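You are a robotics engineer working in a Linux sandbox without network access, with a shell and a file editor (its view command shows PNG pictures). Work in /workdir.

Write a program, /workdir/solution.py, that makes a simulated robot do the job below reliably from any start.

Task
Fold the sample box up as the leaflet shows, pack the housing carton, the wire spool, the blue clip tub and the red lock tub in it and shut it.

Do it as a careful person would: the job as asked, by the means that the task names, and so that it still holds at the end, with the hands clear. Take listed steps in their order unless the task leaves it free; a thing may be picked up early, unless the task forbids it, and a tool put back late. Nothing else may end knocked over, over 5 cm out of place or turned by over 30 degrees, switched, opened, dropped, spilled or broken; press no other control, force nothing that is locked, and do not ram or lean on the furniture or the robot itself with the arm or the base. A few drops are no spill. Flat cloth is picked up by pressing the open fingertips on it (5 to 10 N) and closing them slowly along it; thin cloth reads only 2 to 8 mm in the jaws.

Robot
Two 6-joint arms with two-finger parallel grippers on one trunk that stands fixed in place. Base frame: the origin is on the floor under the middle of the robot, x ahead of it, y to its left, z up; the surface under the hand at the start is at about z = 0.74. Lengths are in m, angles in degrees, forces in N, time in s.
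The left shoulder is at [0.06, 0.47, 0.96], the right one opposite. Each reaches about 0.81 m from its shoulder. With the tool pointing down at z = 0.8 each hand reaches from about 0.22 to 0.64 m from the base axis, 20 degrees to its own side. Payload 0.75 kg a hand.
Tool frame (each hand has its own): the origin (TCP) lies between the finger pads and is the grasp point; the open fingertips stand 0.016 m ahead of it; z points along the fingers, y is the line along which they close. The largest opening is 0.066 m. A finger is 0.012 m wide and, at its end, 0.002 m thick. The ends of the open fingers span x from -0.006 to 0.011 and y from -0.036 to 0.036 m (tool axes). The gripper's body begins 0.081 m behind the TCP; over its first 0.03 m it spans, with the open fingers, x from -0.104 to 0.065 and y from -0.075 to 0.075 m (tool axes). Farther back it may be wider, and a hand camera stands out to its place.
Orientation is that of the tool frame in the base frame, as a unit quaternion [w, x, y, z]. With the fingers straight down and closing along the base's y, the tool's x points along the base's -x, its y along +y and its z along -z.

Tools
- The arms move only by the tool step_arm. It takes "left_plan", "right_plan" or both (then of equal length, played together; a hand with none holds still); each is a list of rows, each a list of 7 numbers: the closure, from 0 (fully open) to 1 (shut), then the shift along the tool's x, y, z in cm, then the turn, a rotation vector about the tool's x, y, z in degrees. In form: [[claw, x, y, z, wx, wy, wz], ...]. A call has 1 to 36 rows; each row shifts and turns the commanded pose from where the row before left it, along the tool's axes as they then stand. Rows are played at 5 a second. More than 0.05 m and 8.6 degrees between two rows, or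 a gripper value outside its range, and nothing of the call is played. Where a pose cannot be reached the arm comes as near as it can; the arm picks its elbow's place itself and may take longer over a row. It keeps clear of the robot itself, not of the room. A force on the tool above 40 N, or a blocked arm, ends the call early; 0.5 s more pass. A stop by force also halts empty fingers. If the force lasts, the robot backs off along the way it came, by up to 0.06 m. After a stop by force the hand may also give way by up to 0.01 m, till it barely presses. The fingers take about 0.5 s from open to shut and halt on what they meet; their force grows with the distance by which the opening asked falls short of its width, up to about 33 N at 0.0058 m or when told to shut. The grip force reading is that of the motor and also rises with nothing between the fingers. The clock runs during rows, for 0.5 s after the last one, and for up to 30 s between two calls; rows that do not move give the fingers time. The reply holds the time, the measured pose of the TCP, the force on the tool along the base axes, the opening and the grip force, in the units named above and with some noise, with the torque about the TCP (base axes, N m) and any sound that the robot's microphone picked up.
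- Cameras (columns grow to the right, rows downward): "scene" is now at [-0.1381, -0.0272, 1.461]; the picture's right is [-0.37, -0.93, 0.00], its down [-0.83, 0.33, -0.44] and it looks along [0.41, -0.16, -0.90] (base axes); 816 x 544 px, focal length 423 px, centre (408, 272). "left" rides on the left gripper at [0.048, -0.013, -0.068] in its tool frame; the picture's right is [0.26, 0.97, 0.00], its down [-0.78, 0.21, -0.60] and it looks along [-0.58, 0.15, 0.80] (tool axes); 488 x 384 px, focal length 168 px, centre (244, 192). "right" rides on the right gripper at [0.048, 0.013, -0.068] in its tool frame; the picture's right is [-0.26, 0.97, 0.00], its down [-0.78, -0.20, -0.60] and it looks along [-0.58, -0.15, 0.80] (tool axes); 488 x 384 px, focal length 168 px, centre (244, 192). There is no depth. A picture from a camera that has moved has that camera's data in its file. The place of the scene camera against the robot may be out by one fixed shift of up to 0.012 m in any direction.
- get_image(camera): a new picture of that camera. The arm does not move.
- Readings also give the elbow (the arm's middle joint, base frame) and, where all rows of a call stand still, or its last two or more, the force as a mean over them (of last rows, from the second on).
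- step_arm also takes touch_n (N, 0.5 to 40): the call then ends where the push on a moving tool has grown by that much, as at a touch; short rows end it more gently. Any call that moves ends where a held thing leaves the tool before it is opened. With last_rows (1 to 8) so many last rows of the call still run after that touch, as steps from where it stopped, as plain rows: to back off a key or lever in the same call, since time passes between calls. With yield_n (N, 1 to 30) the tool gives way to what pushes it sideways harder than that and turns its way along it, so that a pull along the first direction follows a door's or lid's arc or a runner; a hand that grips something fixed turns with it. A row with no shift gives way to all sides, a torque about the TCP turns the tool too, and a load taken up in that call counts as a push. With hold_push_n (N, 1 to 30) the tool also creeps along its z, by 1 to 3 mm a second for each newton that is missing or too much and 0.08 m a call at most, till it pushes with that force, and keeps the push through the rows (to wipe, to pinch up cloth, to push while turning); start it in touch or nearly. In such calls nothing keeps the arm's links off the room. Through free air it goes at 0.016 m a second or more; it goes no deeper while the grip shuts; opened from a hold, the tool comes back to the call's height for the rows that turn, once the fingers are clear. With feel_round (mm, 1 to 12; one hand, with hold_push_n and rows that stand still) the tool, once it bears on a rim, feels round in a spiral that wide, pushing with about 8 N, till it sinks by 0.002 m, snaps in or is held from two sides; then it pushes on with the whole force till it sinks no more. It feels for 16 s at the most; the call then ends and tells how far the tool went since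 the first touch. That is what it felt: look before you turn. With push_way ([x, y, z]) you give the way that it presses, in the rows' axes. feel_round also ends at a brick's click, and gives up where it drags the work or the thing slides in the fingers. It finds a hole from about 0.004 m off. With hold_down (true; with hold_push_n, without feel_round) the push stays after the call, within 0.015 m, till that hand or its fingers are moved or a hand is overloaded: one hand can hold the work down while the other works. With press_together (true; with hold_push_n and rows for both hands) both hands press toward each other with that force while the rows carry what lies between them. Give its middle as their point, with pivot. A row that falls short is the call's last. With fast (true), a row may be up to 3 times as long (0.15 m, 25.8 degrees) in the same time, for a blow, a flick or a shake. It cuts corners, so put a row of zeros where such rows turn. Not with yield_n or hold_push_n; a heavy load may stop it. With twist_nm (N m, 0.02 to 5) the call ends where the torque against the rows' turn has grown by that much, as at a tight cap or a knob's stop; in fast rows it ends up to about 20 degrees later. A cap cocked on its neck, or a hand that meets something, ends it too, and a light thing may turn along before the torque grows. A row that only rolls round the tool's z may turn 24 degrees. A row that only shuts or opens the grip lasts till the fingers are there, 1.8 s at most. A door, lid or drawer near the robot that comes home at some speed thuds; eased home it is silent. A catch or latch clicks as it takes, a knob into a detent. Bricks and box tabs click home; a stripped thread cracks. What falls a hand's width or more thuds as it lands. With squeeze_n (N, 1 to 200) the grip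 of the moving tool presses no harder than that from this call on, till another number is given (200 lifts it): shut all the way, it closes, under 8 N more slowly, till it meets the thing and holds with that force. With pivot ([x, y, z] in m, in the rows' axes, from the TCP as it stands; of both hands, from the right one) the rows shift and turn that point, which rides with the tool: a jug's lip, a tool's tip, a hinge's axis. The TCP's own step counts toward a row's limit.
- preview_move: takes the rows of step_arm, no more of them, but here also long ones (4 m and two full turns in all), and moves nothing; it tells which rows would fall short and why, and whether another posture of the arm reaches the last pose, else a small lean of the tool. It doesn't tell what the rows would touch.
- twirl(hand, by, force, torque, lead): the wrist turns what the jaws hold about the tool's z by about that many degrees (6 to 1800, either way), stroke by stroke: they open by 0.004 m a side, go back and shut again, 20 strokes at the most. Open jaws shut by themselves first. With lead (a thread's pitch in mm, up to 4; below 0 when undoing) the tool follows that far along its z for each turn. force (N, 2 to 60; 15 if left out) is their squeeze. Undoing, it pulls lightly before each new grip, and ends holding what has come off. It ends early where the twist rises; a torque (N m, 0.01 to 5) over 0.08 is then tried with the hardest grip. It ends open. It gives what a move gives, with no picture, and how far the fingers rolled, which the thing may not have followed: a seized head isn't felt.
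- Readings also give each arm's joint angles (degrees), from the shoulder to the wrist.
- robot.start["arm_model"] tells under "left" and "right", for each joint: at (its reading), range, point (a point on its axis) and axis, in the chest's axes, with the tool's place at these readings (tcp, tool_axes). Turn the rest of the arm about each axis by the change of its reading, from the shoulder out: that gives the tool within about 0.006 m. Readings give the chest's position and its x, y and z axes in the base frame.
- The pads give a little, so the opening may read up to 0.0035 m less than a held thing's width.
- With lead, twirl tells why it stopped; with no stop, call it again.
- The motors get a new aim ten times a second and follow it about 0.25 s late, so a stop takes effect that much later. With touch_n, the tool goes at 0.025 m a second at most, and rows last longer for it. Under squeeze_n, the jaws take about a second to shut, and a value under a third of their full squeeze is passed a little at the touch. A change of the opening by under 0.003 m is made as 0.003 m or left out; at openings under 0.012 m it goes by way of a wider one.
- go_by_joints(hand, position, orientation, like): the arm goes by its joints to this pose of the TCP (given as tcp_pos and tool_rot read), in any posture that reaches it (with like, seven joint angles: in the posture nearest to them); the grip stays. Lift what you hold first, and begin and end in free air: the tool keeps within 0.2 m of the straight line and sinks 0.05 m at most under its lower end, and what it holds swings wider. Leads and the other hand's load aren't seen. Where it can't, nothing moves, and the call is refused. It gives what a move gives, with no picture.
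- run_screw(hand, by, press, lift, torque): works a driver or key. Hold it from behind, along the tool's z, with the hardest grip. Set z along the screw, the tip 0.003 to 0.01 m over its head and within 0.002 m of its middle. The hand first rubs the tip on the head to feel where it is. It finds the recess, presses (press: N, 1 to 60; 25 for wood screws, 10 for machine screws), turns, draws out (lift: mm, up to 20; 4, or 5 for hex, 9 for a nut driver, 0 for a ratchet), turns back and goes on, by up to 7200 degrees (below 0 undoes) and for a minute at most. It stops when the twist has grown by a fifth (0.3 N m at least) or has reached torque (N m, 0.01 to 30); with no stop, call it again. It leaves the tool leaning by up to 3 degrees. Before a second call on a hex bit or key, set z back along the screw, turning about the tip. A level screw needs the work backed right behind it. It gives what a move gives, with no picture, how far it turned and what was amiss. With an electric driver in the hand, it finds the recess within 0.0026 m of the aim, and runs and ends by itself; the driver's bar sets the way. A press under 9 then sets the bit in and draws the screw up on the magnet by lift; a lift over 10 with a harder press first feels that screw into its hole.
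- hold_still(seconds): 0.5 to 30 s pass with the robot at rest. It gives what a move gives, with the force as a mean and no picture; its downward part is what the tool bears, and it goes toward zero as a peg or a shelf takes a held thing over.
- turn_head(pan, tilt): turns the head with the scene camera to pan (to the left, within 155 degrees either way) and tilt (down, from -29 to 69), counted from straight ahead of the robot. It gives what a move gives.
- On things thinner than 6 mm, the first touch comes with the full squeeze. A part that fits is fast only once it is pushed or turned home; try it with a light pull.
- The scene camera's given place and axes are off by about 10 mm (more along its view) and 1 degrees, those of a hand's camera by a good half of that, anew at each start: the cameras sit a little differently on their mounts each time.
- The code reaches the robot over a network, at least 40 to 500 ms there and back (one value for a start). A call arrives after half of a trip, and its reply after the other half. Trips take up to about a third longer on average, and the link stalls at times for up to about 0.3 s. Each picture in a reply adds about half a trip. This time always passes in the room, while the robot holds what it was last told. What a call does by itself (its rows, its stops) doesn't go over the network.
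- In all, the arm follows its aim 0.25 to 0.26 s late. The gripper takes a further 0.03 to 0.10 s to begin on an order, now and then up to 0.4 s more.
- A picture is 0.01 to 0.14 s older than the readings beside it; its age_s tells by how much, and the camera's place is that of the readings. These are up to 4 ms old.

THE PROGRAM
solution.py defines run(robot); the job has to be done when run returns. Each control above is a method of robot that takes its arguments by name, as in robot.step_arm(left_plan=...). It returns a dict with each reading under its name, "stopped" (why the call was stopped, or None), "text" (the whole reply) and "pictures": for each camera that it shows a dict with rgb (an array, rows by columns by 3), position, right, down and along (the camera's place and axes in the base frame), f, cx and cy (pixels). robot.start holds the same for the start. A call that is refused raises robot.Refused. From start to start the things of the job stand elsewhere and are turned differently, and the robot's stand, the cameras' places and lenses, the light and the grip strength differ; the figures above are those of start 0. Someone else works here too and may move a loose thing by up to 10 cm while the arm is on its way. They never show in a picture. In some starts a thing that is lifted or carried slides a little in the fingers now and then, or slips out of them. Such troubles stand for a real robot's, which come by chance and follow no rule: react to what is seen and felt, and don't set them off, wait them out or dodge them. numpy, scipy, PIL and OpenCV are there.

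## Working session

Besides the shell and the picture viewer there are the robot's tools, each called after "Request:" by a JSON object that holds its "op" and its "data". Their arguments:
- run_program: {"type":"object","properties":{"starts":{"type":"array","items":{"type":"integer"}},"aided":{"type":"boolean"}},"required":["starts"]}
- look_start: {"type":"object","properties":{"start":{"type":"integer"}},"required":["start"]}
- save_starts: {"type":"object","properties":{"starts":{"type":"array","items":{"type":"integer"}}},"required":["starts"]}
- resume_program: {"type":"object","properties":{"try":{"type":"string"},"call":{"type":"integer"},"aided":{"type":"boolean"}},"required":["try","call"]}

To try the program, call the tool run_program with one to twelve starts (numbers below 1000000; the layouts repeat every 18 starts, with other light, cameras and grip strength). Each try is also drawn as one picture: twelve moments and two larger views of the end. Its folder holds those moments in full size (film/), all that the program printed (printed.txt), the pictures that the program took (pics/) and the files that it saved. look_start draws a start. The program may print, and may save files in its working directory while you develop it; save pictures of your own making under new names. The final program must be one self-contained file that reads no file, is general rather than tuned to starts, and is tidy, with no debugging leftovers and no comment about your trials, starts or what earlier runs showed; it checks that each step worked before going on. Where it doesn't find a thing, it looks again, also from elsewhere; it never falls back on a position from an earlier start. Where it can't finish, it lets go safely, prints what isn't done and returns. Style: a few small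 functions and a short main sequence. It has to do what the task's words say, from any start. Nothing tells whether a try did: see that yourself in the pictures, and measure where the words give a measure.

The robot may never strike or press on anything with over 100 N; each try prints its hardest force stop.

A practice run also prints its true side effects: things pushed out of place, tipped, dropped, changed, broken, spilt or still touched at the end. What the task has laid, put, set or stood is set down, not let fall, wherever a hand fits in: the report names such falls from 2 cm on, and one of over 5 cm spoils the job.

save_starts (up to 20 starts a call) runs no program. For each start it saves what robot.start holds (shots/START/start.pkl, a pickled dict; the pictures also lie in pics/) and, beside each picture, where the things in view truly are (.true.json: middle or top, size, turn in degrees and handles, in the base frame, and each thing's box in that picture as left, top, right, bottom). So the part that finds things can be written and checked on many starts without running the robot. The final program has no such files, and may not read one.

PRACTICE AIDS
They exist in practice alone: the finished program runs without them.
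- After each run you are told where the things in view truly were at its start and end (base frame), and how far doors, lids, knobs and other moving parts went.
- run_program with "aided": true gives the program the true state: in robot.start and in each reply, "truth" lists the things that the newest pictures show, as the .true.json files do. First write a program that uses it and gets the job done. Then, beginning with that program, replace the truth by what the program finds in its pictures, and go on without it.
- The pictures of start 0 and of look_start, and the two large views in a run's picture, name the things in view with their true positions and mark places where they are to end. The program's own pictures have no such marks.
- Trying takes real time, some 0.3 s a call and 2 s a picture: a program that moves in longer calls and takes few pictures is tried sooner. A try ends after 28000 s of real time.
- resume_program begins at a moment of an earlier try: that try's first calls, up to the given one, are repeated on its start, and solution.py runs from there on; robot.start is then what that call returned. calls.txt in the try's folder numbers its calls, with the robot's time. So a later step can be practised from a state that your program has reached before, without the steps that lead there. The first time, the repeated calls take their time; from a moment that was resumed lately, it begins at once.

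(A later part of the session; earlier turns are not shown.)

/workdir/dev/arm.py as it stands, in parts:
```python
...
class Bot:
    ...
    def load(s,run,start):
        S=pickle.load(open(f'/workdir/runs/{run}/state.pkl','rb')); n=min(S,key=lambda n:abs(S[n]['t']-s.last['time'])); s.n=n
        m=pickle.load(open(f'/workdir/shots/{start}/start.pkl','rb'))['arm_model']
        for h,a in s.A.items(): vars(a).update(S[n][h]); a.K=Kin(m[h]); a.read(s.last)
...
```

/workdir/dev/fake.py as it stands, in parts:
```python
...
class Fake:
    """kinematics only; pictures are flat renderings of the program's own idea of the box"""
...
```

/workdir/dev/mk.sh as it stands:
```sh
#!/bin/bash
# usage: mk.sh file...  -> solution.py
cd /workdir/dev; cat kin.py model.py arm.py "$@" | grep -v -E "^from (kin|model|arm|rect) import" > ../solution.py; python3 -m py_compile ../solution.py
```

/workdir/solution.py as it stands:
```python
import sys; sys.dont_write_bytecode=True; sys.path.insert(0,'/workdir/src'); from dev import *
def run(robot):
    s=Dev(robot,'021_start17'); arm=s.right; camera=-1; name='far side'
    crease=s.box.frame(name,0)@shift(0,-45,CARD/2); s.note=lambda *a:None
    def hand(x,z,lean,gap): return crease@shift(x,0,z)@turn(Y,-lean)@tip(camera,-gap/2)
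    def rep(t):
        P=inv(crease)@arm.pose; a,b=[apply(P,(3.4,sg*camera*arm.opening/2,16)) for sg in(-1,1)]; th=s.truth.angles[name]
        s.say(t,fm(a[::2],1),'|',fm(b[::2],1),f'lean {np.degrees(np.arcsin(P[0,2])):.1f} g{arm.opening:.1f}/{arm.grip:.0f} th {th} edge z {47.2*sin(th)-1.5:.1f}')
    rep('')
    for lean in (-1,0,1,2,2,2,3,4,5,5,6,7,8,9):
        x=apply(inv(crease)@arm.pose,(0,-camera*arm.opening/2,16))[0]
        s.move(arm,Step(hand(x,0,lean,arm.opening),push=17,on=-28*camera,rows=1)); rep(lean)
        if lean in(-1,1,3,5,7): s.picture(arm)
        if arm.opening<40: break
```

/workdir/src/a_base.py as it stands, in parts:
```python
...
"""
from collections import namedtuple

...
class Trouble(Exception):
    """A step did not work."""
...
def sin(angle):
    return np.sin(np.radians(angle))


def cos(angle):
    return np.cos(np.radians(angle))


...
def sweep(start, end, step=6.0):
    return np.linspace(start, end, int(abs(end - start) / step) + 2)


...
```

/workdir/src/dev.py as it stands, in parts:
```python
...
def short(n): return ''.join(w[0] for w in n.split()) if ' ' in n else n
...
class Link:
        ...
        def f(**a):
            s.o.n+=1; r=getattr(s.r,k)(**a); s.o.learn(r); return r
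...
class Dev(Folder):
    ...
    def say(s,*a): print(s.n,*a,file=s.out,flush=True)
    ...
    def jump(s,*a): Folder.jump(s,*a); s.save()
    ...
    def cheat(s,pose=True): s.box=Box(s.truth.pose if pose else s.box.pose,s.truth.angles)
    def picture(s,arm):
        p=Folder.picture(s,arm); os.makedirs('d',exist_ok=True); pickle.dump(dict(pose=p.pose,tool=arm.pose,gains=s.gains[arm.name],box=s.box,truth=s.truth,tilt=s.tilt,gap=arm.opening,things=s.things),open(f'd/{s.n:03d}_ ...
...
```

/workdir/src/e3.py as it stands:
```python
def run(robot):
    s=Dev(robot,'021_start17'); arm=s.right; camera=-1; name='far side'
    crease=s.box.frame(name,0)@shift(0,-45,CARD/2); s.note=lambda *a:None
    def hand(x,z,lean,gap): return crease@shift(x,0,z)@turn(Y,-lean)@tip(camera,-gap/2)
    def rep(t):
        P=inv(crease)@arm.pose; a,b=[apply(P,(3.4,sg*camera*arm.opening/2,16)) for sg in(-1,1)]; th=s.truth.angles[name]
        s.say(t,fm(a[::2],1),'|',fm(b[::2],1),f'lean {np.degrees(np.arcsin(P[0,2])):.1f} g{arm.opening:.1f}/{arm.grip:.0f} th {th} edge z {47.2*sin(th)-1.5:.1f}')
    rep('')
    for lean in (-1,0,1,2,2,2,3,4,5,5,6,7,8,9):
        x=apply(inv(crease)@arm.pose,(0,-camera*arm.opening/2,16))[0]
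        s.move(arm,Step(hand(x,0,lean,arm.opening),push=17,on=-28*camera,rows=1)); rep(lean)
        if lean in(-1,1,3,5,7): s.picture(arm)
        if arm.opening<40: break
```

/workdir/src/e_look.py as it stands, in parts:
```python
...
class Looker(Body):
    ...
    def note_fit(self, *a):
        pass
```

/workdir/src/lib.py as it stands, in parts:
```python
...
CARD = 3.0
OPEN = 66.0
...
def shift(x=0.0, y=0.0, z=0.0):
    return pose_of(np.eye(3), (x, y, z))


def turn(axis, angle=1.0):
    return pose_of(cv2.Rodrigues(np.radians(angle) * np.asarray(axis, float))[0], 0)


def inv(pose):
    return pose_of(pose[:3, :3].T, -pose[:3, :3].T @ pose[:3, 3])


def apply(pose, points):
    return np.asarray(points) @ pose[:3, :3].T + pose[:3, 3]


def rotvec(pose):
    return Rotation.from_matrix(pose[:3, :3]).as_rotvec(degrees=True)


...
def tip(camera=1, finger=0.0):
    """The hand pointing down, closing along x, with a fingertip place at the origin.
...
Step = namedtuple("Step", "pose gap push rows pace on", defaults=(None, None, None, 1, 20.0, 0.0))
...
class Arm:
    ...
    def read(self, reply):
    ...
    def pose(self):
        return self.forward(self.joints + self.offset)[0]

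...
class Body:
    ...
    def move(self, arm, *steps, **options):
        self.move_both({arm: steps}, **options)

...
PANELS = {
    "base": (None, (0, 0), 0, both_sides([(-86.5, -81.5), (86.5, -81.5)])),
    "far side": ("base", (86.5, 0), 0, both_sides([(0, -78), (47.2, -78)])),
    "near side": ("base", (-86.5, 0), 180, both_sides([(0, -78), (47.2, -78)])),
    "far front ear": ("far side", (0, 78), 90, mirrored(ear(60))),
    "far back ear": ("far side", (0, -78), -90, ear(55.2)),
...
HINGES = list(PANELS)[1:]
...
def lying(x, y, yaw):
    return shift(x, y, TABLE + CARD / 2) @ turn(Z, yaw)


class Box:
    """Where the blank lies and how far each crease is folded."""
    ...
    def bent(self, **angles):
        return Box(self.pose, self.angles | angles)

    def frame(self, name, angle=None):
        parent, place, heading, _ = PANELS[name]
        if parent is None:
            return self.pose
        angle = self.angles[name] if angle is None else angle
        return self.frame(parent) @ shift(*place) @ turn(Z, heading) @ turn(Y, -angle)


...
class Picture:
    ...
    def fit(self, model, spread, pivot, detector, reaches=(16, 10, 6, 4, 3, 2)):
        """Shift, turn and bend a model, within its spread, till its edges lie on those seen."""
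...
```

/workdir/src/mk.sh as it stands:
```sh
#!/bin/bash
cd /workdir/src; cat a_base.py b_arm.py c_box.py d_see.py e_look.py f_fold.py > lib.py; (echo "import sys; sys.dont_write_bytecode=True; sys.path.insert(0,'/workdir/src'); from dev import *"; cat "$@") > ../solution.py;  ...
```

Request:
{"op": "resume_program", "data": {"try": "021_start17", "call": 37, "aided": true}}

```text
start 17: the program crashed; ended at 72 s after 1 calls; force stops 0; side effects: sample box is still touched; sample box left side is still touched; picture: runs/022_start17/film.png
truly, at the start (base frame, m): sample box middle [0.405, -0.088, 0.741], turned -167.0 degrees; housing carton middle [0.526, 0.156, 0.751], turned 96.0 degrees; sample box inside top [0.406, -0.09, 0.743], turned -167.0 degrees; wire spool middle [0.642, 0.203, 0.751], turned 96.0 degrees; blue clip tub middle [0.338, 0.178, 0.751], turned 103.0 degrees; red lock tub middle [0.302, 0.339, 0.751], turned -3.0 degrees; sample box right side middle [0.298, -0.113, 0.741], turned to 0.0 degrees (shut 90.0, open 0.0); sample box front wall middle [0.381, 0.014, 0.741], turned to -0.0 degrees (shut 90.0, open 0.0); sample box right front ear middle [0.274, -0.009, 0.741], turned to -0.0 degrees (shut 90.0, open 0.0); sample box wall top middle [0.375, 0.041, 0.741], turned to -0.0 degrees (shut 90.0, open 0.0); sample box inner wall middle [0.369, 0.066, 0.741], turned to 0.0 degrees (shut 90.0, open 0.0); sample box back wall middle [0.43, -0.19, 0.741], turned to -0.0 degrees (shut 90.0, open 0.0); sample box right back ear middle [0.323, -0.215, 0.741], turned to 0.0 degrees (shut 90.0, open 0.0); sample box left side middle [0.513, -0.063, 0.741], turned to 0.0 degrees (shut 90.0, open 0.0); sample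 box left front ear middle [0.488, 0.042, 0.741], turned to -0.0 degrees (shut 90.0, open 0.0); black lead plug middle [0.467, 0.406, 0.746], turned -90.0 degrees
truly, at the end (base frame, m): sample box middle [0.356, -0.101, 0.741], turned -164.0 degrees; housing carton middle [0.526, 0.156, 0.751], turned 96.0 degrees; sample box inside top [0.356, -0.103, 0.743], turned -164.0 degrees; wire spool middle [0.642, 0.203, 0.751], turned 96.0 degrees; blue clip tub middle [0.338, 0.178, 0.751], turned 103.0 degrees; red lock tub middle [0.302, 0.339, 0.751], turned -3.0 degrees; sample box left side middle [0.462, -0.071, 0.743], turned to 2.8 degrees (shut 90.0, open 0.0); sample box left back ear middle [0.49, -0.172, 0.743], turned to 0.3 degrees (shut 90.0, open 0.0); sample box back wall middle [0.384, -0.202, 0.742], turned to 0.2 degrees (shut 90.0, open 0.0); sample box left front ear middle [0.433, 0.032, 0.743], turned to -0.0 degrees (shut 90.0, open 0.0); sample box left lid wing middle [0.509, -0.274, 0.742], turned to 0.0 degrees (shut 90.0, open 0.0); sample box front wall middle [0.327, 0.0, 0.742], turned to 0.2 degrees (shut 90.0, open 0.0); sample box lid middle [0.412, -0.299, 0.742], turned to -0.2 degrees (shut 90.0, open 0.0); sample box wall top middle [0.32, 0.026, 0.742], turned to -0.0 degrees (shut 90.0, open 0.0); sample box right side middle [0.25, -0.131, 0.742], turned to 0.0 degrees (shut 90.0, open 0.0); sample box right back ear middle [0.278, -0.232, 0.742], turned to 0.1 degrees (shut 90.0, open 0.0)
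truly, parts that move: sample box right side turns from 90 (shut) to 0 (open) degrees: 0 at the start, 0 to 0 on the way, 0 at the end; sample box front wall turns from 90 (shut) to 0 (open) degrees: -0 at the start, -0 to 0.2 on the way, 0.2 at the end; sample box right front ear turns from 90 (shut) to 0 (open) degrees: -0 at the start, -0 to -0 on the way, -0 at the end; sample box wall top turns from 90 (shut) to 0 (open) degrees: -0 at the start, -0 to -0 on the way, -0 at the end; sample box inner wall turns from 90 (shut) to 0 (open) degrees: 0 at the start, 0 to 0 on the way, -0 at the end; sample box back wall turns from 90 (shut) to 0 (open) degrees: -0 at the start, -0 to 0.2 on the way, 0.2 at the end; sample box right back ear turns from 90 (shut) to 0 (open) degrees: 0 at the start, 0 to 0.1 on the way, 0.1 at the end; sample box left side turns from 90 (shut) to 0 (open) degrees: 0 at the start, 0 to 2.8 on the way, 2.8 at the end
Traceback (most recent call last):
  File "solution.py", line 12, in run
    s.move(arm,Step(hand(x,0,lean,arm.opening),push=17,on=-28*camera,rows=1)); rep(lean)
    ~~~~~~^^^^^^^^^^^^^^^^^^^^^^^^^^^^^^^^^^^^^^^^^^^^^^^^^^^^^^^^^^^^^^^^^^^
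  File "/workdir/src/lib.py", line 231, in move
    self.move_both({arm: steps}, **options)
    ~~~~~~~~~~~~~~^^^^^^^^^^^^^^^^^^^^^^^^^
  File "/workdir/src/dev.py", line 32, in move_both
    try: Folder.move_both(s,plans,**k); s.save()
                                        ~~~~~~^^
  File "/workdir/src/dev.py", line 29, in save
    s.states[s.reply['time']]=pickle.dumps({k:v for k,v in vars(s).items() if k not in('out','states','robot','brightest')}|{'brightest':{}}); pickle.dump(s.states,open('state.pkl','wb'))
                              ~~~~~~~~~~~~^^^^^^^^^^^^^^^^^^^^^^^^^^^^^^^^^^^^^^^^^^^^^^^^^^^^^^^^^^^^^^^^^^^^^^^^^^^^^^^^^^^^^^^^^^^^^^^^^^^
AttributeError: Can't get local object 'run.<locals>.<lambda>'
```

```bash
cd /workdir; cat runs/022*/out.txt; python3 - <<'E'
import cv2,glob,numpy as np
fs=sorted(glob.glob('/workdir/runs/022*/pics/*right.png'))[-5:]
print(fs)
ims=[cv2.resize((255*(cv2.imread(f)[110:210,160:350]/255)**.6).astype('u1'),None,fx=4,fy=4,interpolation=cv2.INTER_CUBIC) for f in fs[-4:]]
cv2.imwrite('/workdir/v/a.png',np.vstack([np.hstack(ims[:2]),np.hstack(ims[2:4])]))
E
```

```text
37 resumed at 70.5 70.5
37  -11.1,-1.4 | 49.0,-3.9 lean -2.3 g60.2/12 th 0.2 edge z -1.3
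[]Traceback (most recent call last):
  File "<stdin>", line 5, in <module>
    return _nx.concatenate(arrs, 1, dtype=dtype, casting=casting)
           ~~~~~~~~~~~~~~~^^^^^^^^^^^^^^^^^^^^^^^^^^^^^^^^^^^^^^^
ValueError: need at least one array to concatenate
```

View /workdir/v/a.png

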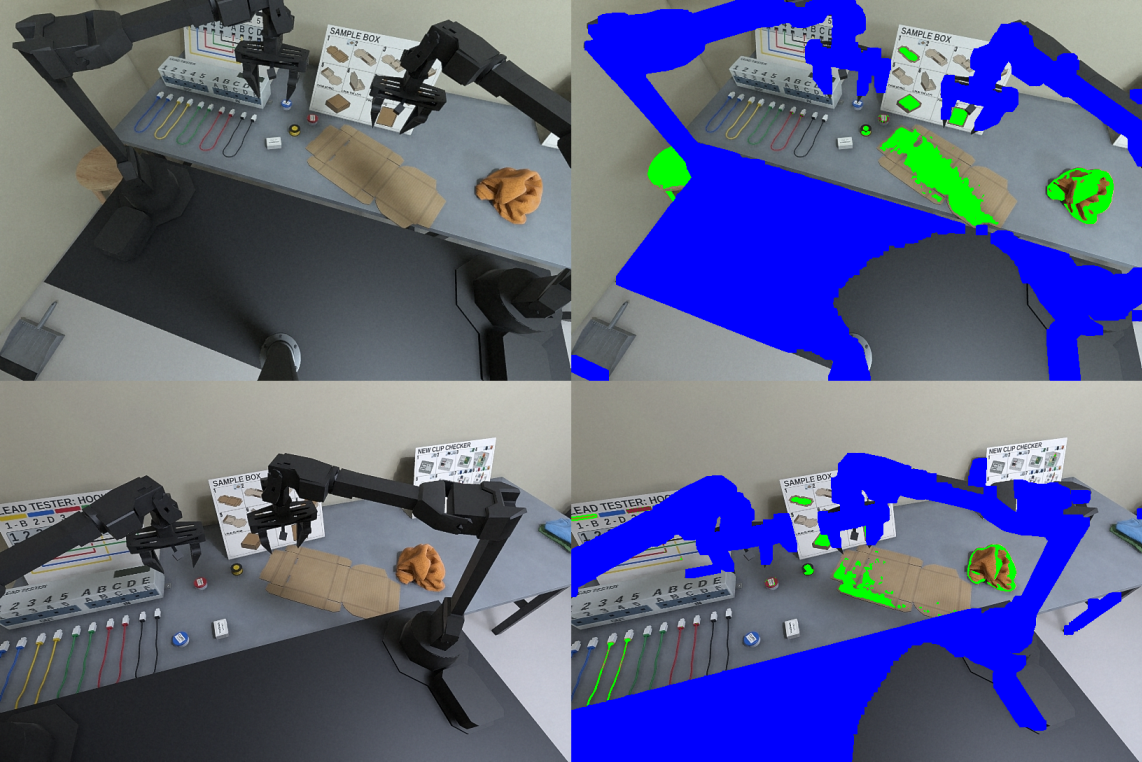

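```bash
cd /workdir/src; sed -i 's/; s.note=lambda \*a:None/; Dev.note=lambda *a:None/' e3.py; ./mk.sh e3.py
```

```text
(no output)
```

Request:
{"op": "resume_program", "data": {"try": "021_start17", "call": 37, "aided": true}}

```text
start 17: the program ran to its end; ended at 83 s after 15 calls; force stops 0; side effects: sample box is still touched; picture: runs/023_start17/film.png
truly, at the start (base frame, m): sample box middle [0.405, -0.088, 0.741], turned -167.0 degrees; housing carton middle [0.526, 0.156, 0.751], turned 96.0 degrees; sample box inside top [0.406, -0.09, 0.743], turned -167.0 degrees; wire spool middle [0.642, 0.203, 0.751], turned 96.0 degrees; blue clip tub middle [0.338, 0.178, 0.751], turned 103.0 degrees; red lock tub middle [0.302, 0.339, 0.751], turned -3.0 degrees; sample box right side middle [0.298, -0.113, 0.741], turned to 0.0 degrees (shut 90.0, open 0.0); sample box front wall middle [0.381, 0.014, 0.741], turned to -0.0 degrees (shut 90.0, open 0.0); sample box right front ear middle [0.274, -0.009, 0.741], turned to -0.0 degrees (shut 90.0, open 0.0); sample box wall top middle [0.375, 0.041, 0.741], turned to -0.0 degrees (shut 90.0, open 0.0); sample box inner wall middle [0.369, 0.066, 0.741], turned to 0.0 degrees (shut 90.0, open 0.0); sample box back wall middle [0.43, -0.19, 0.741], turned to -0.0 degrees (shut 90.0, open 0.0); sample box right back ear middle [0.323, -0.215, 0.741], turned to 0.0 degrees (shut 90.0, open 0.0); sample box left side middle [0.513, -0.063, 0.741], turned to 0.0 degrees (shut 90.0, open 0.0); sample box left front ear middle [0.488, 0.042, 0.741], turned to -0.0 degrees (shut 90.0, open 0.0); black lead plug middle [0.467, 0.406, 0.746], turned -90.0 degrees
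truly, at the end (base frame, m): sample box middle [0.358, -0.102, 0.741], turned -165.0 degrees; housing carton middle [0.526, 0.156, 0.751], turned 96.0 degrees; sample box inside top [0.359, -0.103, 0.743], turned -165.0 degrees; wire spool middle [0.642, 0.203, 0.751], turned 96.0 degrees; blue clip tub middle [0.338, 0.178, 0.751], turned 103.0 degrees; red lock tub middle [0.302, 0.339, 0.751], turned -3.0 degrees; sample box left side middle [0.464, -0.072, 0.742], turned to 0.5 degrees (shut 90.0, open 0.0); sample box left back ear middle [0.492, -0.173, 0.742], turned to 0.3 degrees (shut 90.0, open 0.0); sample box back wall middle [0.386, -0.203, 0.741], turned to 0.1 degrees (shut 90.0, open 0.0); sample box left front ear middle [0.436, 0.031, 0.742], turned to -0.0 degrees (shut 90.0, open 0.0); sample box left lid wing middle [0.51, -0.276, 0.742], turned to 0.0 degrees (shut 90.0, open 0.0); sample box front wall middle [0.33, 0.0, 0.742], turned to 0.2 degrees (shut 90.0, open 0.0); sample box lid middle [0.413, -0.299, 0.742], turned to -0.1 degrees (shut 90.0, open 0.0); sample box wall top middle [0.323, 0.026, 0.742], turned to -0.0 degrees (shut 90.0, open 0.0); sample box right side middle [0.252, -0.131, 0.742], turned to 0.1 degrees (shut 90.0, open 0.0); sample box right back ear middle [0.28, -0.232, 0.742], turned to 0.1 degrees (shut 90.0, open 0.0)
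truly, parts that move: sample box right side turns from 90 (shut) to 0 (open) degrees: 0 at the start, 0 to 0.1 on the way, 0.1 at the end; sample box front wall turns from 90 (shut) to 0 (open) degrees: -0 at the start, -0 to 0.3 on the way, 0.2 at the end; sample box right front ear turns from 90 (shut) to 0 (open) degrees: -0 at the start, -0 to -0 on the way, -0 at the end; sample box wall top turns from 90 (shut) to 0 (open) degrees: -0 at the start, -0 to -0 on the way, -0 at the end; sample box inner wall turns from 90 (shut) to 0 (open) degrees: 0 at the start, 0 to 0 on the way, 0 at the end; sample box back wall turns from 90 (shut) to 0 (open) degrees: -0 at the start, -0 to 0.2 on the way, 0.1 at the end; sample box right back ear turns from 90 (shut) to 0 (open) degrees: 0 at the start, 0 to 0.1 on the way, 0.1 at the end; sample box left side turns from 90 (shut) to 0 (open) degrees: 0 at the start, 0 to 9.9 on the way, 0.5 at the end
```

```bash
cd /workdir; cat runs/023*/out.txt; python3 - <<'E'
import cv2,glob,numpy as np
fs=sorted(glob.glob('/workdir/runs/023*/pics/*right.png'))[-5:]
print(fs)
ims=[cv2.resize((255*(cv2.imread(f)[110:210,160:350]/255)**.6).astype('u1'),None,fx=4,fy=4,interpolation=cv2.INTER_CUBIC) for f in fs[-4:]]
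cv2.imwrite('/workdir/v/a.png',np.vstack([np.hstack(ims[:2]),np.hstack(ims[2:4])]))
E
```

```text
37 resumed at 70.5 70.5
37  -11.1,-1.4 | 49.0,-3.9 lean -2.3 g60.2/12 th 0.2 edge z -1.3
38 -1 -10.8,-0.9 | 49.0,-1.4 lean -0.5 g59.8/12 th 2.7 edge z 0.7
40 0 -10.9,-0.7 | 48.9,0.4 lean 1.1 g59.8/11 th 4.8 edge z 2.4
41 1 -10.9,-0.7 | 48.8,0.6 lean 1.3 g59.8/12 th 5.0 edge z 2.6
43 2 -11.3,-0.7 | 48.4,2.4 lean 3.0 g59.8/11 th 7.1 edge z 4.3
44 2 -11.3,-1.1 | 47.4,1.3 lean 2.4 g58.8/13 th 6.1 edge z 3.5
45 2 -11.3,-0.8 | 47.4,1.7 lean 2.5 g58.8/13 th 6.3 edge z 3.7
46 3 -11.4,-0.7 | 47.2,2.7 lean 3.4 g58.8/12 th 7.4 edge z 4.6
48 4 -11.7,-0.5 | 46.5,4.1 lean 4.5 g58.4/12 th 8.9 edge z 5.8
49 5 -11.4,-0.5 | 46.1,4.8 lean 5.2 g57.7/10 th 9.9 edge z 6.6
51 5 -3.5,-0.4 | 24.0,1.9 lean 4.8 g27.6/1 th 0.5 edge z -1.1
['/workdir/runs/023_start17/pics/051_right.png', '/workdir/runs/023_start17/pics/054_right.png', '/workdir/runs/023_start17/pics/060_right.png', '/workdir/runs/023_start17/pics/063_right.png', '/workdir/runs/023_start17/pics/066_right.png']
```

View /workdir/v/a.png

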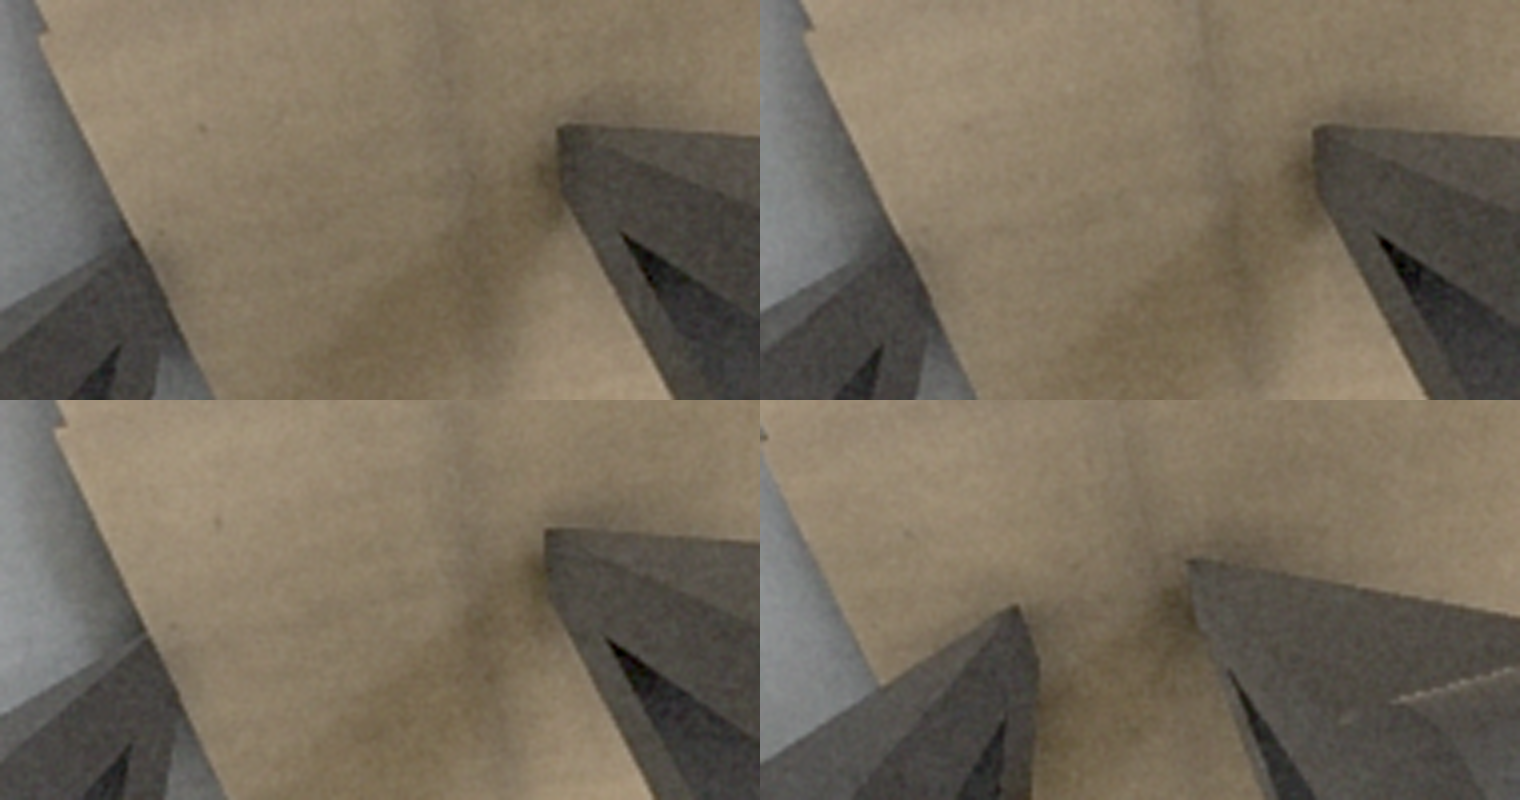

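```bash
cd /workdir/src; cat > e4.py <<'E'
def flip(s,arm,name,along,camera,L,d=2,F=9,N=17,No=6,lat=0,step=6,pre=-3.2):
    def hand(x,z,lean,gap): return crease@shift(x,0,z)@turn(Y,-lean)@tip(camera,-gap/2)
    G=min(OPEN,L+d+7); x=L+min(5,G-L-d)-G
    s.cheat(); s.box.pose=s.bias@s.box.pose; crease=s.box.frame(name,0)@shift(0,along,CARD/2)
    s.jump(arm,hand(x,35,pre,G)); s.move(arm,Step(hand(x,30,pre,G),G))
    p=s.picture(arm); f=p.fit(s.box,np.r_[3,3,1,.4,.4,1,[.2]*14],arm.pose[:3,3],p.card_edge); s.box=f.model
    crease=s.box.frame(name,0)@shift(0,along,CARD/2); th0=s.truth.angles[name]
    s.move(arm,Step(hand(x,0,pre,G),pace=9),Step(push=N+No/2,on=-camera*G/2*(N-1.5*No)/(N+No/2),rows=2))
    s.move(arm,Step(gap=0),Step(rows=2),squeeze_n=F); o=[]; g0=arm.opening; f0=s.reply['right_contact_force']
    x=apply(inv(crease)@arm.pose,(0,-camera*arm.opening/2,16))[0]; last=pre
    for lean in (8,17,30):
        s.move(arm,Step(hand(x,0,lean,arm.opening),push=-N*Z-lat*crease[:3,0],on=-camera*arm.opening*.45,rows=round((lean-last)/step))); last=lean
        o.append(f'{s.truth.angles[name]:.0f}(g{arm.opening:.0f}/{arm.grip:.0f})')
        if arm.opening<L-9: break
    arm.gap=gap=arm.opening; th=s.truth.angles[name]
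    s.move(arm,Step(push=4,rows=2),Step(hand(x,4,lean,gap+6),gap+6,push=0,rows=2),Step(hand(x,8,lean,gap+16),gap+16,rows=2),Step(hand(x,45,0,gap+16)),squeeze_n=200)
    s.say(short(name),f'd{d} F{F} N{N} No{No} lat{lat} step{step} from {th0:.0f} g{g0:.0f}:',*o,f'rest {s.truth.angles[name]:.0f}')
    return s.truth.angles[name]>3
def run(robot):
    s=Dev(robot,'021_start17'); R=s.right; Dev.note=lambda *a:None; Dev.note_fit=Dev.note; s.bias=s.box.pose@inv(s.truth.pose)
    V=[dict(d=12,F=6),dict(d=12,F=12,lat=4),dict(d=12,F=9,step=2),dict(d=2,F=12),dict(d=2,F=6),dict(d=2,F=9),dict(d=-1,F=9,No=12)]
    for name,along,cam,L,order in (('far back ear',20,-1,55.2,(3,4,5)),('far wing',-90,-1,39.3,(1,0,2,3,4,5,6)),('far side',0,-1,47.2,(0,1,2,3,4,5,6)),('flap',0,-1,39.2,(4,3,0,1,5,6))):
        for k in order:
            try:
                if flip(s,R,name,along,cam,L,**V[k]): break
            except Trouble as e: s.say(name,k,e); s.jump(R,shift(z=40)@R.pose); break
E
./mk.sh e4.py; cat > /workdir/dev/dry.py <<'E'
# dry run of a resumed experiment: dry.py START RUN CALL
import sys,pickle,glob,os,runpy
sys.argv,a=sys.argv[:2],sys.argv
from fake import *
import dev
F=Fake(int(a[1])); S=pickle.load(open(sorted(glob.glob(f'/workdir/runs/{a[2]}*/state.pkl'))[-1],'rb')); S={t:pickle.loads(v) for t,v in S.items()}; t=min(S,key=lambda t:abs(S[t]['n']-int(a[3])))
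print('state at call',S[t]['n']); F.start=F.start|S[t]['reply']|{'pictures':F.start['pictures']}; F.r=dict(F.start); b=S[t]['truth'].pose
F.r['truth']=F.start['truth']=[dict(name='sample box',centre=b[:3,3]/1e3,yaw=lib.rotvec(b)[2]-180,tilt=0)]
os.chdir('/tmp/f'); runpy.run_path('/workdir/solution.py')['run'](F); print('ok',round(F.t),'s')
for h,Q in F.Q.items():
    if Q: print(h,np.min(Q,0).round(),np.max(Q,0).round())
E
cd ../dev; python3 dry.py 17 021_start17 33; cat /tmp/f/out.txt | cut -c1-120 | head -30
```

```text
state at call 33
ok 298 s
right [  8.  21.  42. -61.   7. -85.] [ 53.  66. 119.   8.  79.  39.]
33 resumed at 61.7 61.7
40 fbe d2 F12 N17 No6 lat0 step6 from 0 g45: 0(g45/0) rest 0
47 fbe d2 F6 N17 No6 lat0 step6 from 0 g45: 0(g45/0) rest 0
54 fbe d2 F9 N17 No6 lat0 step6 from 0 g45: 0(g45/0) rest 0
63 fw d12 F12 N17 No6 lat4 step6 from 0 g45: 0(g45/0) 0(g45/0) 0(g45/0) rest 0
72 fw d12 F6 N17 No6 lat0 step6 from 0 g45: 0(g45/0) 0(g45/0) 0(g45/0) rest 0
81 fw d12 F9 N17 No6 lat0 step2 from 0 g45: 0(g45/0) 0(g45/0) 0(g45/0) rest 0
90 fw d2 F12 N17 No6 lat0 step6 from 0 g45: 0(g45/0) 0(g45/0) 0(g45/0) rest 0
99 fw d2 F6 N17 No6 lat0 step6 from 0 g45: 0(g45/0) 0(g45/0) 0(g45/0) rest 0
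108 fw d2 F9 N17 No6 lat0 step6 from 0 g45: 0(g45/0) 0(g45/0) 0(g45/0) rest 0
117 fw d-1 F9 N17 No12 lat0 step6 from 0 g45: 0(g45/0) 0(g45/0) 0(g45/0) rest 0
126 fs d12 F6 N17 No6 lat0 step6 from 0 g45: 0(g45/0) 0(g45/0) 0(g45/0) rest 0
135 fs d12 F12 N17 No6 lat4 step6 from 0 g45: 0(g45/0) 0(g45/0) 0(g45/0) rest 0
144 fs d12 F9 N17 No6 lat0 step2 from 0 g45: 0(g45/0) 0(g45/0) 0(g45/0) rest 0
153 fs d2 F12 N17 No6 lat0 step6 from 0 g45: 0(g45/0) 0(g45/0) 0(g45/0) rest 0
162 fs d2 F6 N17 No6 lat0 step6 from 0 g45: 0(g45/0) 0(g45/0) 0(g45/0) rest 0
171 fs d2 F9 N17 No6 lat0 step6 from 0 g45: 0(g45/0) 0(g45/0) 0(g45/0) rest 0
180 fs d-1 F9 N17 No12 lat0 step6 from 0 g45: 0(g45/0) 0(g45/0) 0(g45/0) rest 0
189 flap d2 F6 N17 No6 lat0 step6 from 0 g45: 0(g45/0) 0(g45/0) 0(g45/0) rest 0
198 flap d2 F12 N17 No6 lat0 step6 from 0 g45: 0(g45/0) 0(g45/0) 0(g45/0) rest 0
207 flap d12 F6 N17 No6 lat0 step6 from 0 g45: 0(g45/0) 0(g45/0) 0(g45/0) rest 0
216 flap d12 F12 N17 No6 lat4 step6 from 0 g45: 0(g45/0) 0(g45/0) 0(g45/0) rest 0
225 flap d2 F9 N17 No6 lat0 step6 from 0 g45: 0(g45/0) 0(g45/0) 0(g45/0) rest 0
234 flap d-1 F9 N17 No12 lat0 step6 from 0 g45: 0(g45/0) 0(g45/0) 0(g45/0) rest 0
```

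Request:
{"op": "resume_program", "data": {"try": "021_start17", "call": 33, "aided": true}}

```text
start 17: the program ran to its end; ended at 195 s after 62 calls; force stops 0; side effects: none; picture: runs/024_start17/film.png
truly, at the start (base frame, m): sample box middle [0.405, -0.088, 0.741], turned -167.0 degrees; housing carton middle [0.526, 0.156, 0.751], turned 96.0 degrees; sample box inside top [0.406, -0.09, 0.743], turned -167.0 degrees; wire spool middle [0.642, 0.203, 0.751], turned 96.0 degrees; blue clip tub middle [0.338, 0.178, 0.751], turned 103.0 degrees; red lock tub middle [0.302, 0.339, 0.751], turned -3.0 degrees; sample box right side middle [0.298, -0.113, 0.741], turned to 0.0 degrees (shut 90.0, open 0.0); sample box front wall middle [0.381, 0.014, 0.741], turned to -0.0 degrees (shut 90.0, open 0.0); sample box right front ear middle [0.274, -0.009, 0.741], turned to -0.0 degrees (shut 90.0, open 0.0); sample box wall top middle [0.375, 0.041, 0.741], turned to -0.0 degrees (shut 90.0, open 0.0); sample box inner wall middle [0.369, 0.066, 0.741], turned to 0.0 degrees (shut 90.0, open 0.0); sample box back wall middle [0.43, -0.19, 0.741], turned to -0.0 degrees (shut 90.0, open 0.0); sample box right back ear middle [0.323, -0.215, 0.741], turned to 0.0 degrees (shut 90.0, open 0.0); sample box left side middle [0.513, -0.063, 0.741], turned to 0.0 degrees (shut 90.0, open 0.0); sample box left front ear middle [0.488, 0.042, 0.741], turned to -0.0 degrees (shut 90.0, open 0.0); black lead plug middle [0.467, 0.406, 0.746], turned -90.0 degrees
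truly, at the end (base frame, m): sample box middle [0.35, -0.096, 0.742], turned -168.0 degrees; housing carton middle [0.526, 0.156, 0.751], turned 96.0 degrees; sample box inside top [0.35, -0.097, 0.743], turned -168.0 degrees; wire spool middle [0.642, 0.203, 0.751], turned 96.0 degrees; blue clip tub middle [0.338, 0.178, 0.751], turned 103.0 degrees; red lock tub middle [0.302, 0.339, 0.751], turned -3.0 degrees; sample box lid flap middle [0.413, -0.389, 0.746], turned to 12.7 degrees (shut 90.0, open 0.0); sample box lid middle [0.393, -0.296, 0.741], turned to 0.0 degrees (shut 90.0, open 0.0); sample box left lid wing middle [0.491, -0.279, 0.742], turned to 3.2 degrees (shut 90.0, open 0.0); sample box right lid wing middle [0.296, -0.32, 0.742], turned to 0.5 degrees (shut 90.0, open 0.0); orange t-shirt middle [0.411, -0.549, 0.77], its own corners (two of the hem, then the upper outer ends) [[0.357, -0.567, 0.741], [0.369, -0.504, 0.741], [0.398, -0.453, 0.741], [0.457, -0.571, 0.745]], the middle of its top edge [0.4, -0.496, 0.771], 21% lying open; sample box back wall middle [0.372, -0.199, 0.742], turned to -0.0 degrees (shut 90.0, open 0.0); sample box left back ear middle [0.478, -0.175, 0.749], turned to 11.5 degrees (shut 90.0, open 0.0); sample box right back ear middle [0.264, -0.221, 0.742], turned to 0.2 degrees (shut 90.0, open 0.0); sample box left side middle [0.457, -0.073, 0.744], turned to 6.3 degrees (shut 90.0, open 0.0); sample box right side middle [0.242, -0.119, 0.742], turned to 0.3 degrees (shut 90.0, open 0.0)
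truly, parts that move: sample box right side turns from 90 (shut) to 0 (open) degrees: 0 at the start, 0 to 0.3 on the way, 0.3 at the end; sample box front wall turns from 90 (shut) to 0 (open) degrees: -0 at the start, -0 to 0.3 on the way, 0.2 at the end; sample box right front ear turns from 90 (shut) to 0 (open) degrees: -0 at the start, -0 to 0.2 on the way, 0.2 at the end; sample box wall top turns from 90 (shut) to 0 (open) degrees: -0 at the start, -0 to -0 on the way, -0 at the end; sample box inner wall turns from 90 (shut) to 0 (open) degrees: 0 at the start, 0 to 0 on the way, -0 at the end; sample box back wall turns from 90 (shut) to 0 (open) degrees: -0 at the start, -0.1 to 0.2 on the way, -0 at the end; sample box right back ear turns from 90 (shut) to 0 (open) degrees: 0 at the start, 0 to 0.2 on the way, 0.2 at the end; sample box left side turns from 90 (shut) to 0 (open) degrees: 0 at the start, 0 to 24.3 on the way, 6.3 at the end
```

```bash
cd /workdir; cat runs/024*/out.txt
```

```text
33 resumed at 61.7 61.7
42 fbe d2 F12 N17 No6 lat0 step6 from 0 g58: 12(g58/10) 21(g57/10) 33(g56/10) rest 12
51 fw d12 F12 N17 No6 lat4 step6 from 0 g55: 13(g53/10) 3(g39/0) 3(g15/0) rest 3
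60 fs d12 F6 N17 No6 lat0 step6 from 0 g61: 13(g60/5) 0(g46/0) 0(g21/0) rest 0
69 fs d12 F12 N17 No6 lat4 step6 from 0 g61: 11(g58/10) 0(g40/0) 0(g4/0) rest 0
78 fs d12 F9 N17 No6 lat0 step2 from 0 g63: 14(g61/8) 24(g60/7) 6(g31/0) rest 6
86 flap d2 F6 N17 No6 lat0 step6 from 0 g42: 1(g30/1) 1(g7/0) rest 1
95 flap d2 F12 N17 No6 lat0 step6 from 1 g42: 14(g41/10) 22(g40/10) 35(g39/10) rest 13
```

```bash
cd /workdir/src; cat >> e_look.py <<'E'

    def see(self, arm, slid=6, **guesses):
        """Update the lying box from a picture; guesses: likely angles of creases just worked."""
        picture, pose = self.picture(arm), self.box.pose
        box = Box(lying(*pose[:2, 3], rotvec(pose)[2]), self.box.angles)
        spread = np.r_[slid, slid, 1, 0.4, 0.4, slid / 3,
                       [8 if name in guesses else 2 if box.angles[name] > 3 else 0.2
                        for name in HINGES]]
        fits = [picture.fit(box.bent(**dict(zip(guesses, angles))), spread, arm.pose[:3, 3],
                            picture.card_edge, (4 * slid, 16, 10, 6, 4, 3, 2))
                for angles in product(*guesses.values())]
        fit = max(fits, key=lambda fit: fit.support)
        self.note_fit(arm, picture, fit)
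        if fit.support < 0.3:
            raise Trouble("the box is not where it should be")
        self.box = fit.model
E
sed -i 's/^from collections import namedtuple/from collections import namedtuple\nfrom itertools import product/' a_base.py
cat > f_fold.py <<'E'


# ---------------------------------------------------------------- folding

def pinching(panel, reach, along=0.0, camera=1, slant=0.0):
    """The hand taking a panel by its faces, its fingertips `reach` from the hinge."""
    return panel @ shift(reach, along) @ turn(Z, slant) @ turn(Y, 90) @ tip(camera)


def length_of(name):
    return max(x for x, _ in PANELS[name][3])


def sprung(angle):
    """Where a crease comes to rest after a fold to this angle."""
    return max(0.0, 0.56 * (angle - 9))


class Folder(Looker):
    def flip(self, arm, name, along, camera):
        """Pin the crease with one finger, squeeze the panel's edge with the other, roll it up."""
        rest = self.box.angles[name]
        press, squeeze, rolls = (17, 12, (8, 17, 30)) if rest < 8 else (11, 8, (20, 42))
        gap = min(OPEN, length_of(name) + 9)

        def hand(x, z, lean, gap):
            crease = self.box.frame(name, 0) @ shift(x, along, z + CARD / 2)
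            return crease @ turn(Y, -lean) @ tip(camera, -gap / 2)

        self.move(arm, Step(hand(-3.5, 0, -3.2, gap), gap, pace=9),
                  Step(push=press + 3, on=-camera * gap / 5, rows=2))
        self.move(arm, Step(gap=0), Step(rows=2), squeeze_n=squeeze)
        x = apply(inv(self.box.frame(name, 0)) @ arm.pose, (0, -camera * arm.opening / 2, 16))[0]
        for lean in rolls:
            self.move(arm, Step(hand(x, 0, lean, arm.opening), push=press,
                                on=-0.45 * camera * arm.opening, rows=3))
            if arm.opening < length_of(name) * cos(rest) - 9:
                break
        arm.gap = gap = arm.opening
        self.move(arm, Step(push=4, rows=2),
                  Step(hand(x, 4, lean, gap + 6), gap + 6, push=0, rows=2),
                  Step(hand(x, 8, lean, gap + 16), gap + 16, rows=2),
                  Step(hand(x, 50, 0, gap + 16)), squeeze_n=200)
        self.see(arm, **{name: (rest, sprung(rest + lean + 3))})

    def take_wall(self, arm, name, along, camera, lean=15):
        """Close the jaws on a slightly raised panel, which stands it up; returns the grip's reach."""
        angle, length = self.box.angles[name], length_of(name)
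        edge = self.box.frame(name) @ shift(length, along) @ turn(Y, angle + lean)
        depth = min((length * sin(angle) - 1) / cos(lean), (length - 8) * sin(angle + lean))
        gap = depth * cos(angle + lean) / sin(angle + lean) + 16
        around = edge @ shift(6, 0, -depth) @ tip(camera, gap / 2)
        reach = length - 1 - depth
        self.move(arm, Step(around @ shift(z=-35), gap), Step(around, pace=8),
                  Step(pinching(self.box.frame(name, 90 - lean), reach, along, camera), 8, rows=7),
                  Step(gap=0, rows=3))
        return reach

    def raise_panel(self, arm, name, along, camera):
        over = self.box.frame(name, 0) @ shift(25, along, 45) @ tip(camera)
        self.jump(arm, shift(z=25) @ over)
        self.move(arm, Step(over, OPEN))
        self.see(arm)
        for _ in range(7):
            if self.box.angles[name] > 23:
                return self.take_wall(arm, name, along, camera)
            self.flip(arm, name, along, camera)
        raise Trouble(f"the {name} would not come up")

    def fold_side(self, name, along, camera):
        arm = self.right
        reach = self.raise_panel(arm, name, along, camera)

        def held(angle):
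            return pinching(self.box.frame(name, angle), reach, along, camera)

        self.move(arm, *[Step(held(a), push=3) for a in sweep(75, 136)], Step(rows=40))
        self.move(arm, *[Step(held(a)) for a in sweep(136, 80)], Step(push=0))
        self.box = self.box.bent(**{name: 78})
        return held(80)
E
cat > e5.py <<'E'
def run(robot):
    F=Dev(robot,'021_start17'); R=F.right
    g=F.fold_side('far side',-45,-1)
    goal=lying(410,-100,0); m=goal@inv(F.box.pose)
    F.move(R,Step(m@g,pace=12)); F.move(R,Step(gap=30,rows=2),Step(m@g@shift(z=-50))); F.box.pose=goal
    F.move(R,Step(goal@shift(0,-45,110)@tip(-1),OPEN)); F.see(R,**{'far side':(65,80)})
    g=F.fold_side('near side',45,1)
    F.move(R,Step(gap=30,rows=2),Step(g@shift(z=-60))); F.see(R,**{'near side':(65,80)})
E
./mk.sh e5.py; cd ../dev; python3 - <<'E'
s=open('dry.py').read()
s=s.replace("os.chdir('/tmp/f')","""def see(s,arm,slid=0,**g): s.box=s.box.bent(**{k:v[-1] for k,v in g.items()})
dev.Dev.see=see; dev.Dev.cheat=lambda s,*a:None
os.chdir('/tmp/f')""")
open('dry.py','w').write(s)
E
python3 dry.py 17 021_start17 33
```

```text
state at call 33Traceback (most recent call last):
  File "/workdir/dev/dry.py", line 11, in <module>
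    os.chdir('/tmp/f'); runpy.run_path('/workdir/solution.py')['run'](F); print('ok',round(F.t),'s')
                        ~~~~~~~~~~~~~~~~~~~~~~~~~~~~~~~~~~~~~~~~~~~~~^^^
  File "/workdir/solution.py", line 4, in run
    g=F.fold_side('far side',-45,-1)
  File "/workdir/src/lib.py", line 745, in fold_side
    reach = self.raise_panel(arm, name, along, camera)
  File "/workdir/src/lib.py", line 739, in raise_panel
    return self.take_wall(arm, name, along, camera)
           ~~~~~~~~~~~~~~^^^^^^^^^^^^^^^^^^^^^^^^^^
  File "/workdir/src/lib.py", line 727, in take_wall
    self.move(arm, Step(around @ shift(z=-35), gap), Step(around, pace=8),
    ~~~~~~~~~^^^^^^^^^^^^^^^^^^^^^^^^^^^^^^^^^^^^^^^^^^^^^^^^^^^^^^^^^^^^^
              Step(pinching(self.box.frame(name, 90 - lean), reach, along, camera), 8, rows=7),
              ^^^^^^^^^^^^^^^^^^^^^^^^^^^^^^^^^^^^^^^^^^^^^^^^^^^^^^^^^^^^^^^^^^^^^^^^^^^^^^^^^
              Step(gap=0, rows=3))
              ^^^^^^^^^^^^^^^^^^^^
  File "/workdir/src/lib.py", line 232, in move
    self.move_both({arm: steps}, **options)
    ~~~~~~~~~~~~~~^^^^^^^^^^^^^^^^^^^^^^^^^
  File "/workdir/src/dev.py", line 32, in move_both
    try: Folder.move_both(s,plans,**k); s.save()
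         ~~~~~~~~~~~~~~~~^^^^^^^^^^^^^
  File "/workdir/src/lib.py", line 235, in move_both
    plans = {arm: arm.rows(steps) for arm, steps in plans.items()}
                  ~~~~~~~~^^^^^^^
  File "/workdir/src/lib.py", line 203, in rows
    rows.append(self.row(blend(self.aim, pose, t), self.gap + t * (gap - self.gap),
                ~~~~~~~~^^^^^^^^^^^^^^^^^^^^^^^^^^^^^^^^^^^^^^^^^^^^^^^^^^^^^^^^^^^
                         self.wrench + t * (wrench - self.wrench)))
                         ^^^^^^^^^^^^^^^^^^^^^^^^^^^^^^^^^^^^^^^^^
  File "/workdir/src/lib.py", line 182, in row
    joints = self.inverse(pose, self.wanted)
  File "/workdir/src/lib.py", line 166, in inverse
    raise Trouble(f"the {self.name} hand cannot reach {pose[:3, 3].round()}")
lib.Trouble: the right hand cannot reach [ 484. -107.  795.]
```

```bash
cd /workdir/src; python3 - <<'E'
s=open('f_fold.py').read()
s=s.replace("def take_wall(self, arm, name, along, camera, lean=15):","def take_wall(self, arm, name, along, camera, slant, lean=15):")
s=s.replace("edge @ shift(6, 0, -depth) @ tip(camera, gap / 2)","edge @ shift(6, 0, -depth) @ turn(X, -slant) @ tip(camera, gap / 2)")
s=s.replace("depth = min((length * sin(angle) - 1) / cos(lean), (length - 8) * sin(angle + lean))","depth = min((length * sin(angle) - 1 - 5 * abs(sin(slant))) / cos(lean),\n                    (length - 10) * sin(angle + lean))")
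s=s.replace("Step(pinching(self.box.frame(name, 90 - lean), reach, along, camera), 8, rows=7),","Step(pinching(self.box.frame(name, 90 - lean), reach, along, camera, slant), 8,\n                       rows=7),")
s=s.replace("def raise_panel(self, arm, name, along, camera):","def raise_panel(self, arm, name, along, camera, slant):")
s=s.replace("return self.take_wall(arm, name, along, camera)","return self.take_wall(arm, name, along, camera, slant)")
s=s.replace("reach = self.raise_panel(arm, name, along, camera)","reach = self.raise_panel(arm, name, along, camera, 25 * camera)")
s=s.replace("pinching(self.box.frame(name, angle), reach, along, camera)\n","pinching(self.box.frame(name, angle), reach, along, camera, 25 * camera)\n")
open('f_fold.py','w').write(s)
E
sed -i 's/lying(410,-100,0)/lying(390,-100,0)/' e5.py; ./mk.sh e5.py; cd ../dev; python3 dry.py 17 021_start17 33 2>&1 | tail -2
```

```text
    raise Trouble(f"the {self.name} hand cannot reach {pose[:3, 3].round()}")
lib.Trouble: the right hand cannot reach [ 428. -131.  776.]
```

```bash
cd /workdir/src; python3 - <<'E'
s=open('f_fold.py').read()
s=s.replace("camera, slant, lean=15):","camera, slant=0):")
s=s.replace("        edge = self.box.frame(name) @ shift(length","        lean = np.clip(43 - angle, 0, 15)\n        edge = self.box.frame(name) @ shift(length")
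s=s.replace("along, camera, slant):\n        over","along, camera, slant=0):\n        over")
s=s.replace(", 25 * camera)",")").replace("> 23:","> 26:").replace("(20, 42)","(22, 45)")
open('f_fold.py','w').write(s)
E
sed -i "s/'far side',-45/'far side',-55/" e5.py; ./mk.sh e5.py; cd ../dev; python3 dry.py 17 021_start17 33 2>&1 | tail -2
```

```text
ok 97 s
right [  34.   16.   31. -106.   19.  -70.] [ 63.  65. 117.  32.  95.  48.]
```

Request:
{"op": "resume_program", "data": {"try": "021_start17", "call": 33, "aided": true}}

```text
start 17: the program ran to its end; ended at 230 s after 65 calls; force stops 0; side effects: none; picture: runs/025_start17/film.png
truly, at the start (base frame, m): sample box middle [0.405, -0.088, 0.741], turned -167.0 degrees; housing carton middle [0.526, 0.156, 0.751], turned 96.0 degrees; sample box inside top [0.406, -0.09, 0.743], turned -167.0 degrees; wire spool middle [0.642, 0.203, 0.751], turned 96.0 degrees; blue clip tub middle [0.338, 0.178, 0.751], turned 103.0 degrees; red lock tub middle [0.302, 0.339, 0.751], turned -3.0 degrees; sample box right side middle [0.298, -0.113, 0.741], turned to 0.0 degrees (shut 90.0, open 0.0); sample box front wall middle [0.381, 0.014, 0.741], turned to -0.0 degrees (shut 90.0, open 0.0); sample box right front ear middle [0.274, -0.009, 0.741], turned to -0.0 degrees (shut 90.0, open 0.0); sample box wall top middle [0.375, 0.041, 0.741], turned to -0.0 degrees (shut 90.0, open 0.0); sample box inner wall middle [0.369, 0.066, 0.741], turned to 0.0 degrees (shut 90.0, open 0.0); sample box back wall middle [0.43, -0.19, 0.741], turned to -0.0 degrees (shut 90.0, open 0.0); sample box right back ear middle [0.323, -0.215, 0.741], turned to 0.0 degrees (shut 90.0, open 0.0);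 sample box left side middle [0.513, -0.063, 0.741], turned to 0.0 degrees (shut 90.0, open 0.0); sample box left front ear middle [0.488, 0.042, 0.741], turned to -0.0 degrees (shut 90.0, open 0.0); black lead plug middle [0.467, 0.406, 0.746], turned -90.0 degrees
truly, at the end (base frame, m): sample box middle [0.375, -0.087, 0.742], turned -179.0 degrees; housing carton middle [0.526, 0.156, 0.751], turned 96.0 degrees; sample box inside top [0.375, -0.089, 0.743], turned -179.0 degrees; wire spool middle [0.642, 0.203, 0.751], turned 96.0 degrees; blue clip tub middle [0.338, 0.178, 0.751], turned 103.0 degrees; red lock tub middle [0.302, 0.339, 0.751], turned -3.0 degrees; sample box right side middle [0.284, -0.089, 0.765], turned to 79.4 degrees (shut 90.0, open 0.0); sample box right back ear middle [0.286, -0.193, 0.764], turned to -1.4 degrees (shut 90.0, open 0.0); sample box back wall middle [0.377, -0.192, 0.742], turned to -0.0 degrees (shut 90.0, open 0.0); sample box right front ear middle [0.281, 0.019, 0.764], turned to -1.4 degrees (shut 90.0, open 0.0); sample box right lid wing middle [0.279, -0.297, 0.742], turned to 0.2 degrees (shut 90.0, open 0.0); sample box front wall middle [0.373, 0.018, 0.742], turned to 0.1 degrees (shut 90.0, open 0.0); sample box left side middle [0.466, -0.085, 0.765], turned to 78.8 degrees (shut 90.0, open 0.0); sample box lid middle [0.379, -0.292, 0.741], turned to 0.0 degrees (shut 90.0, open 0.0); sample box left back ear middle [0.469, -0.19, 0.764], turned to -1.0 degrees (shut 90.0, open 0.0); sample box wall top middle [0.372, 0.045, 0.742], turned to -0.0 degrees (shut 90.0, open 0.0)
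truly, parts that move: sample box right side turns from 90 (shut) to 0 (open) degrees: 0 at the start, 0 to 135.5 on the way, 79.4 at the end; sample box front wall turns from 90 (shut) to 0 (open) degrees: -0 at the start, -0 to 0.5 on the way, 0.1 at the end; sample box right front ear turns from 90 (shut) to 0 (open) degrees: -0 at the start, -1.5 to 0.3 on the way, -1.4 at the end; sample box wall top turns from 90 (shut) to 0 (open) degrees: -0 at the start, -0 to -0 on the way, -0 at the end; sample box inner wall turns from 90 (shut) to 0 (open) degrees: 0 at the start, 0 to 0 on the way, -0 at the end; sample box back wall turns from 90 (shut) to 0 (open) degrees: -0 at the start, -0 to 0.3 on the way, -0 at the end; sample box right back ear turns from 90 (shut) to 0 (open) degrees: 0 at the start, -1.5 to 0.2 on the way, -1.4 at the end; sample box left side turns from 90 (shut) to 0 (open) degrees: 0 at the start, 0 to 137.5 on the way, 78.8 at the end
```

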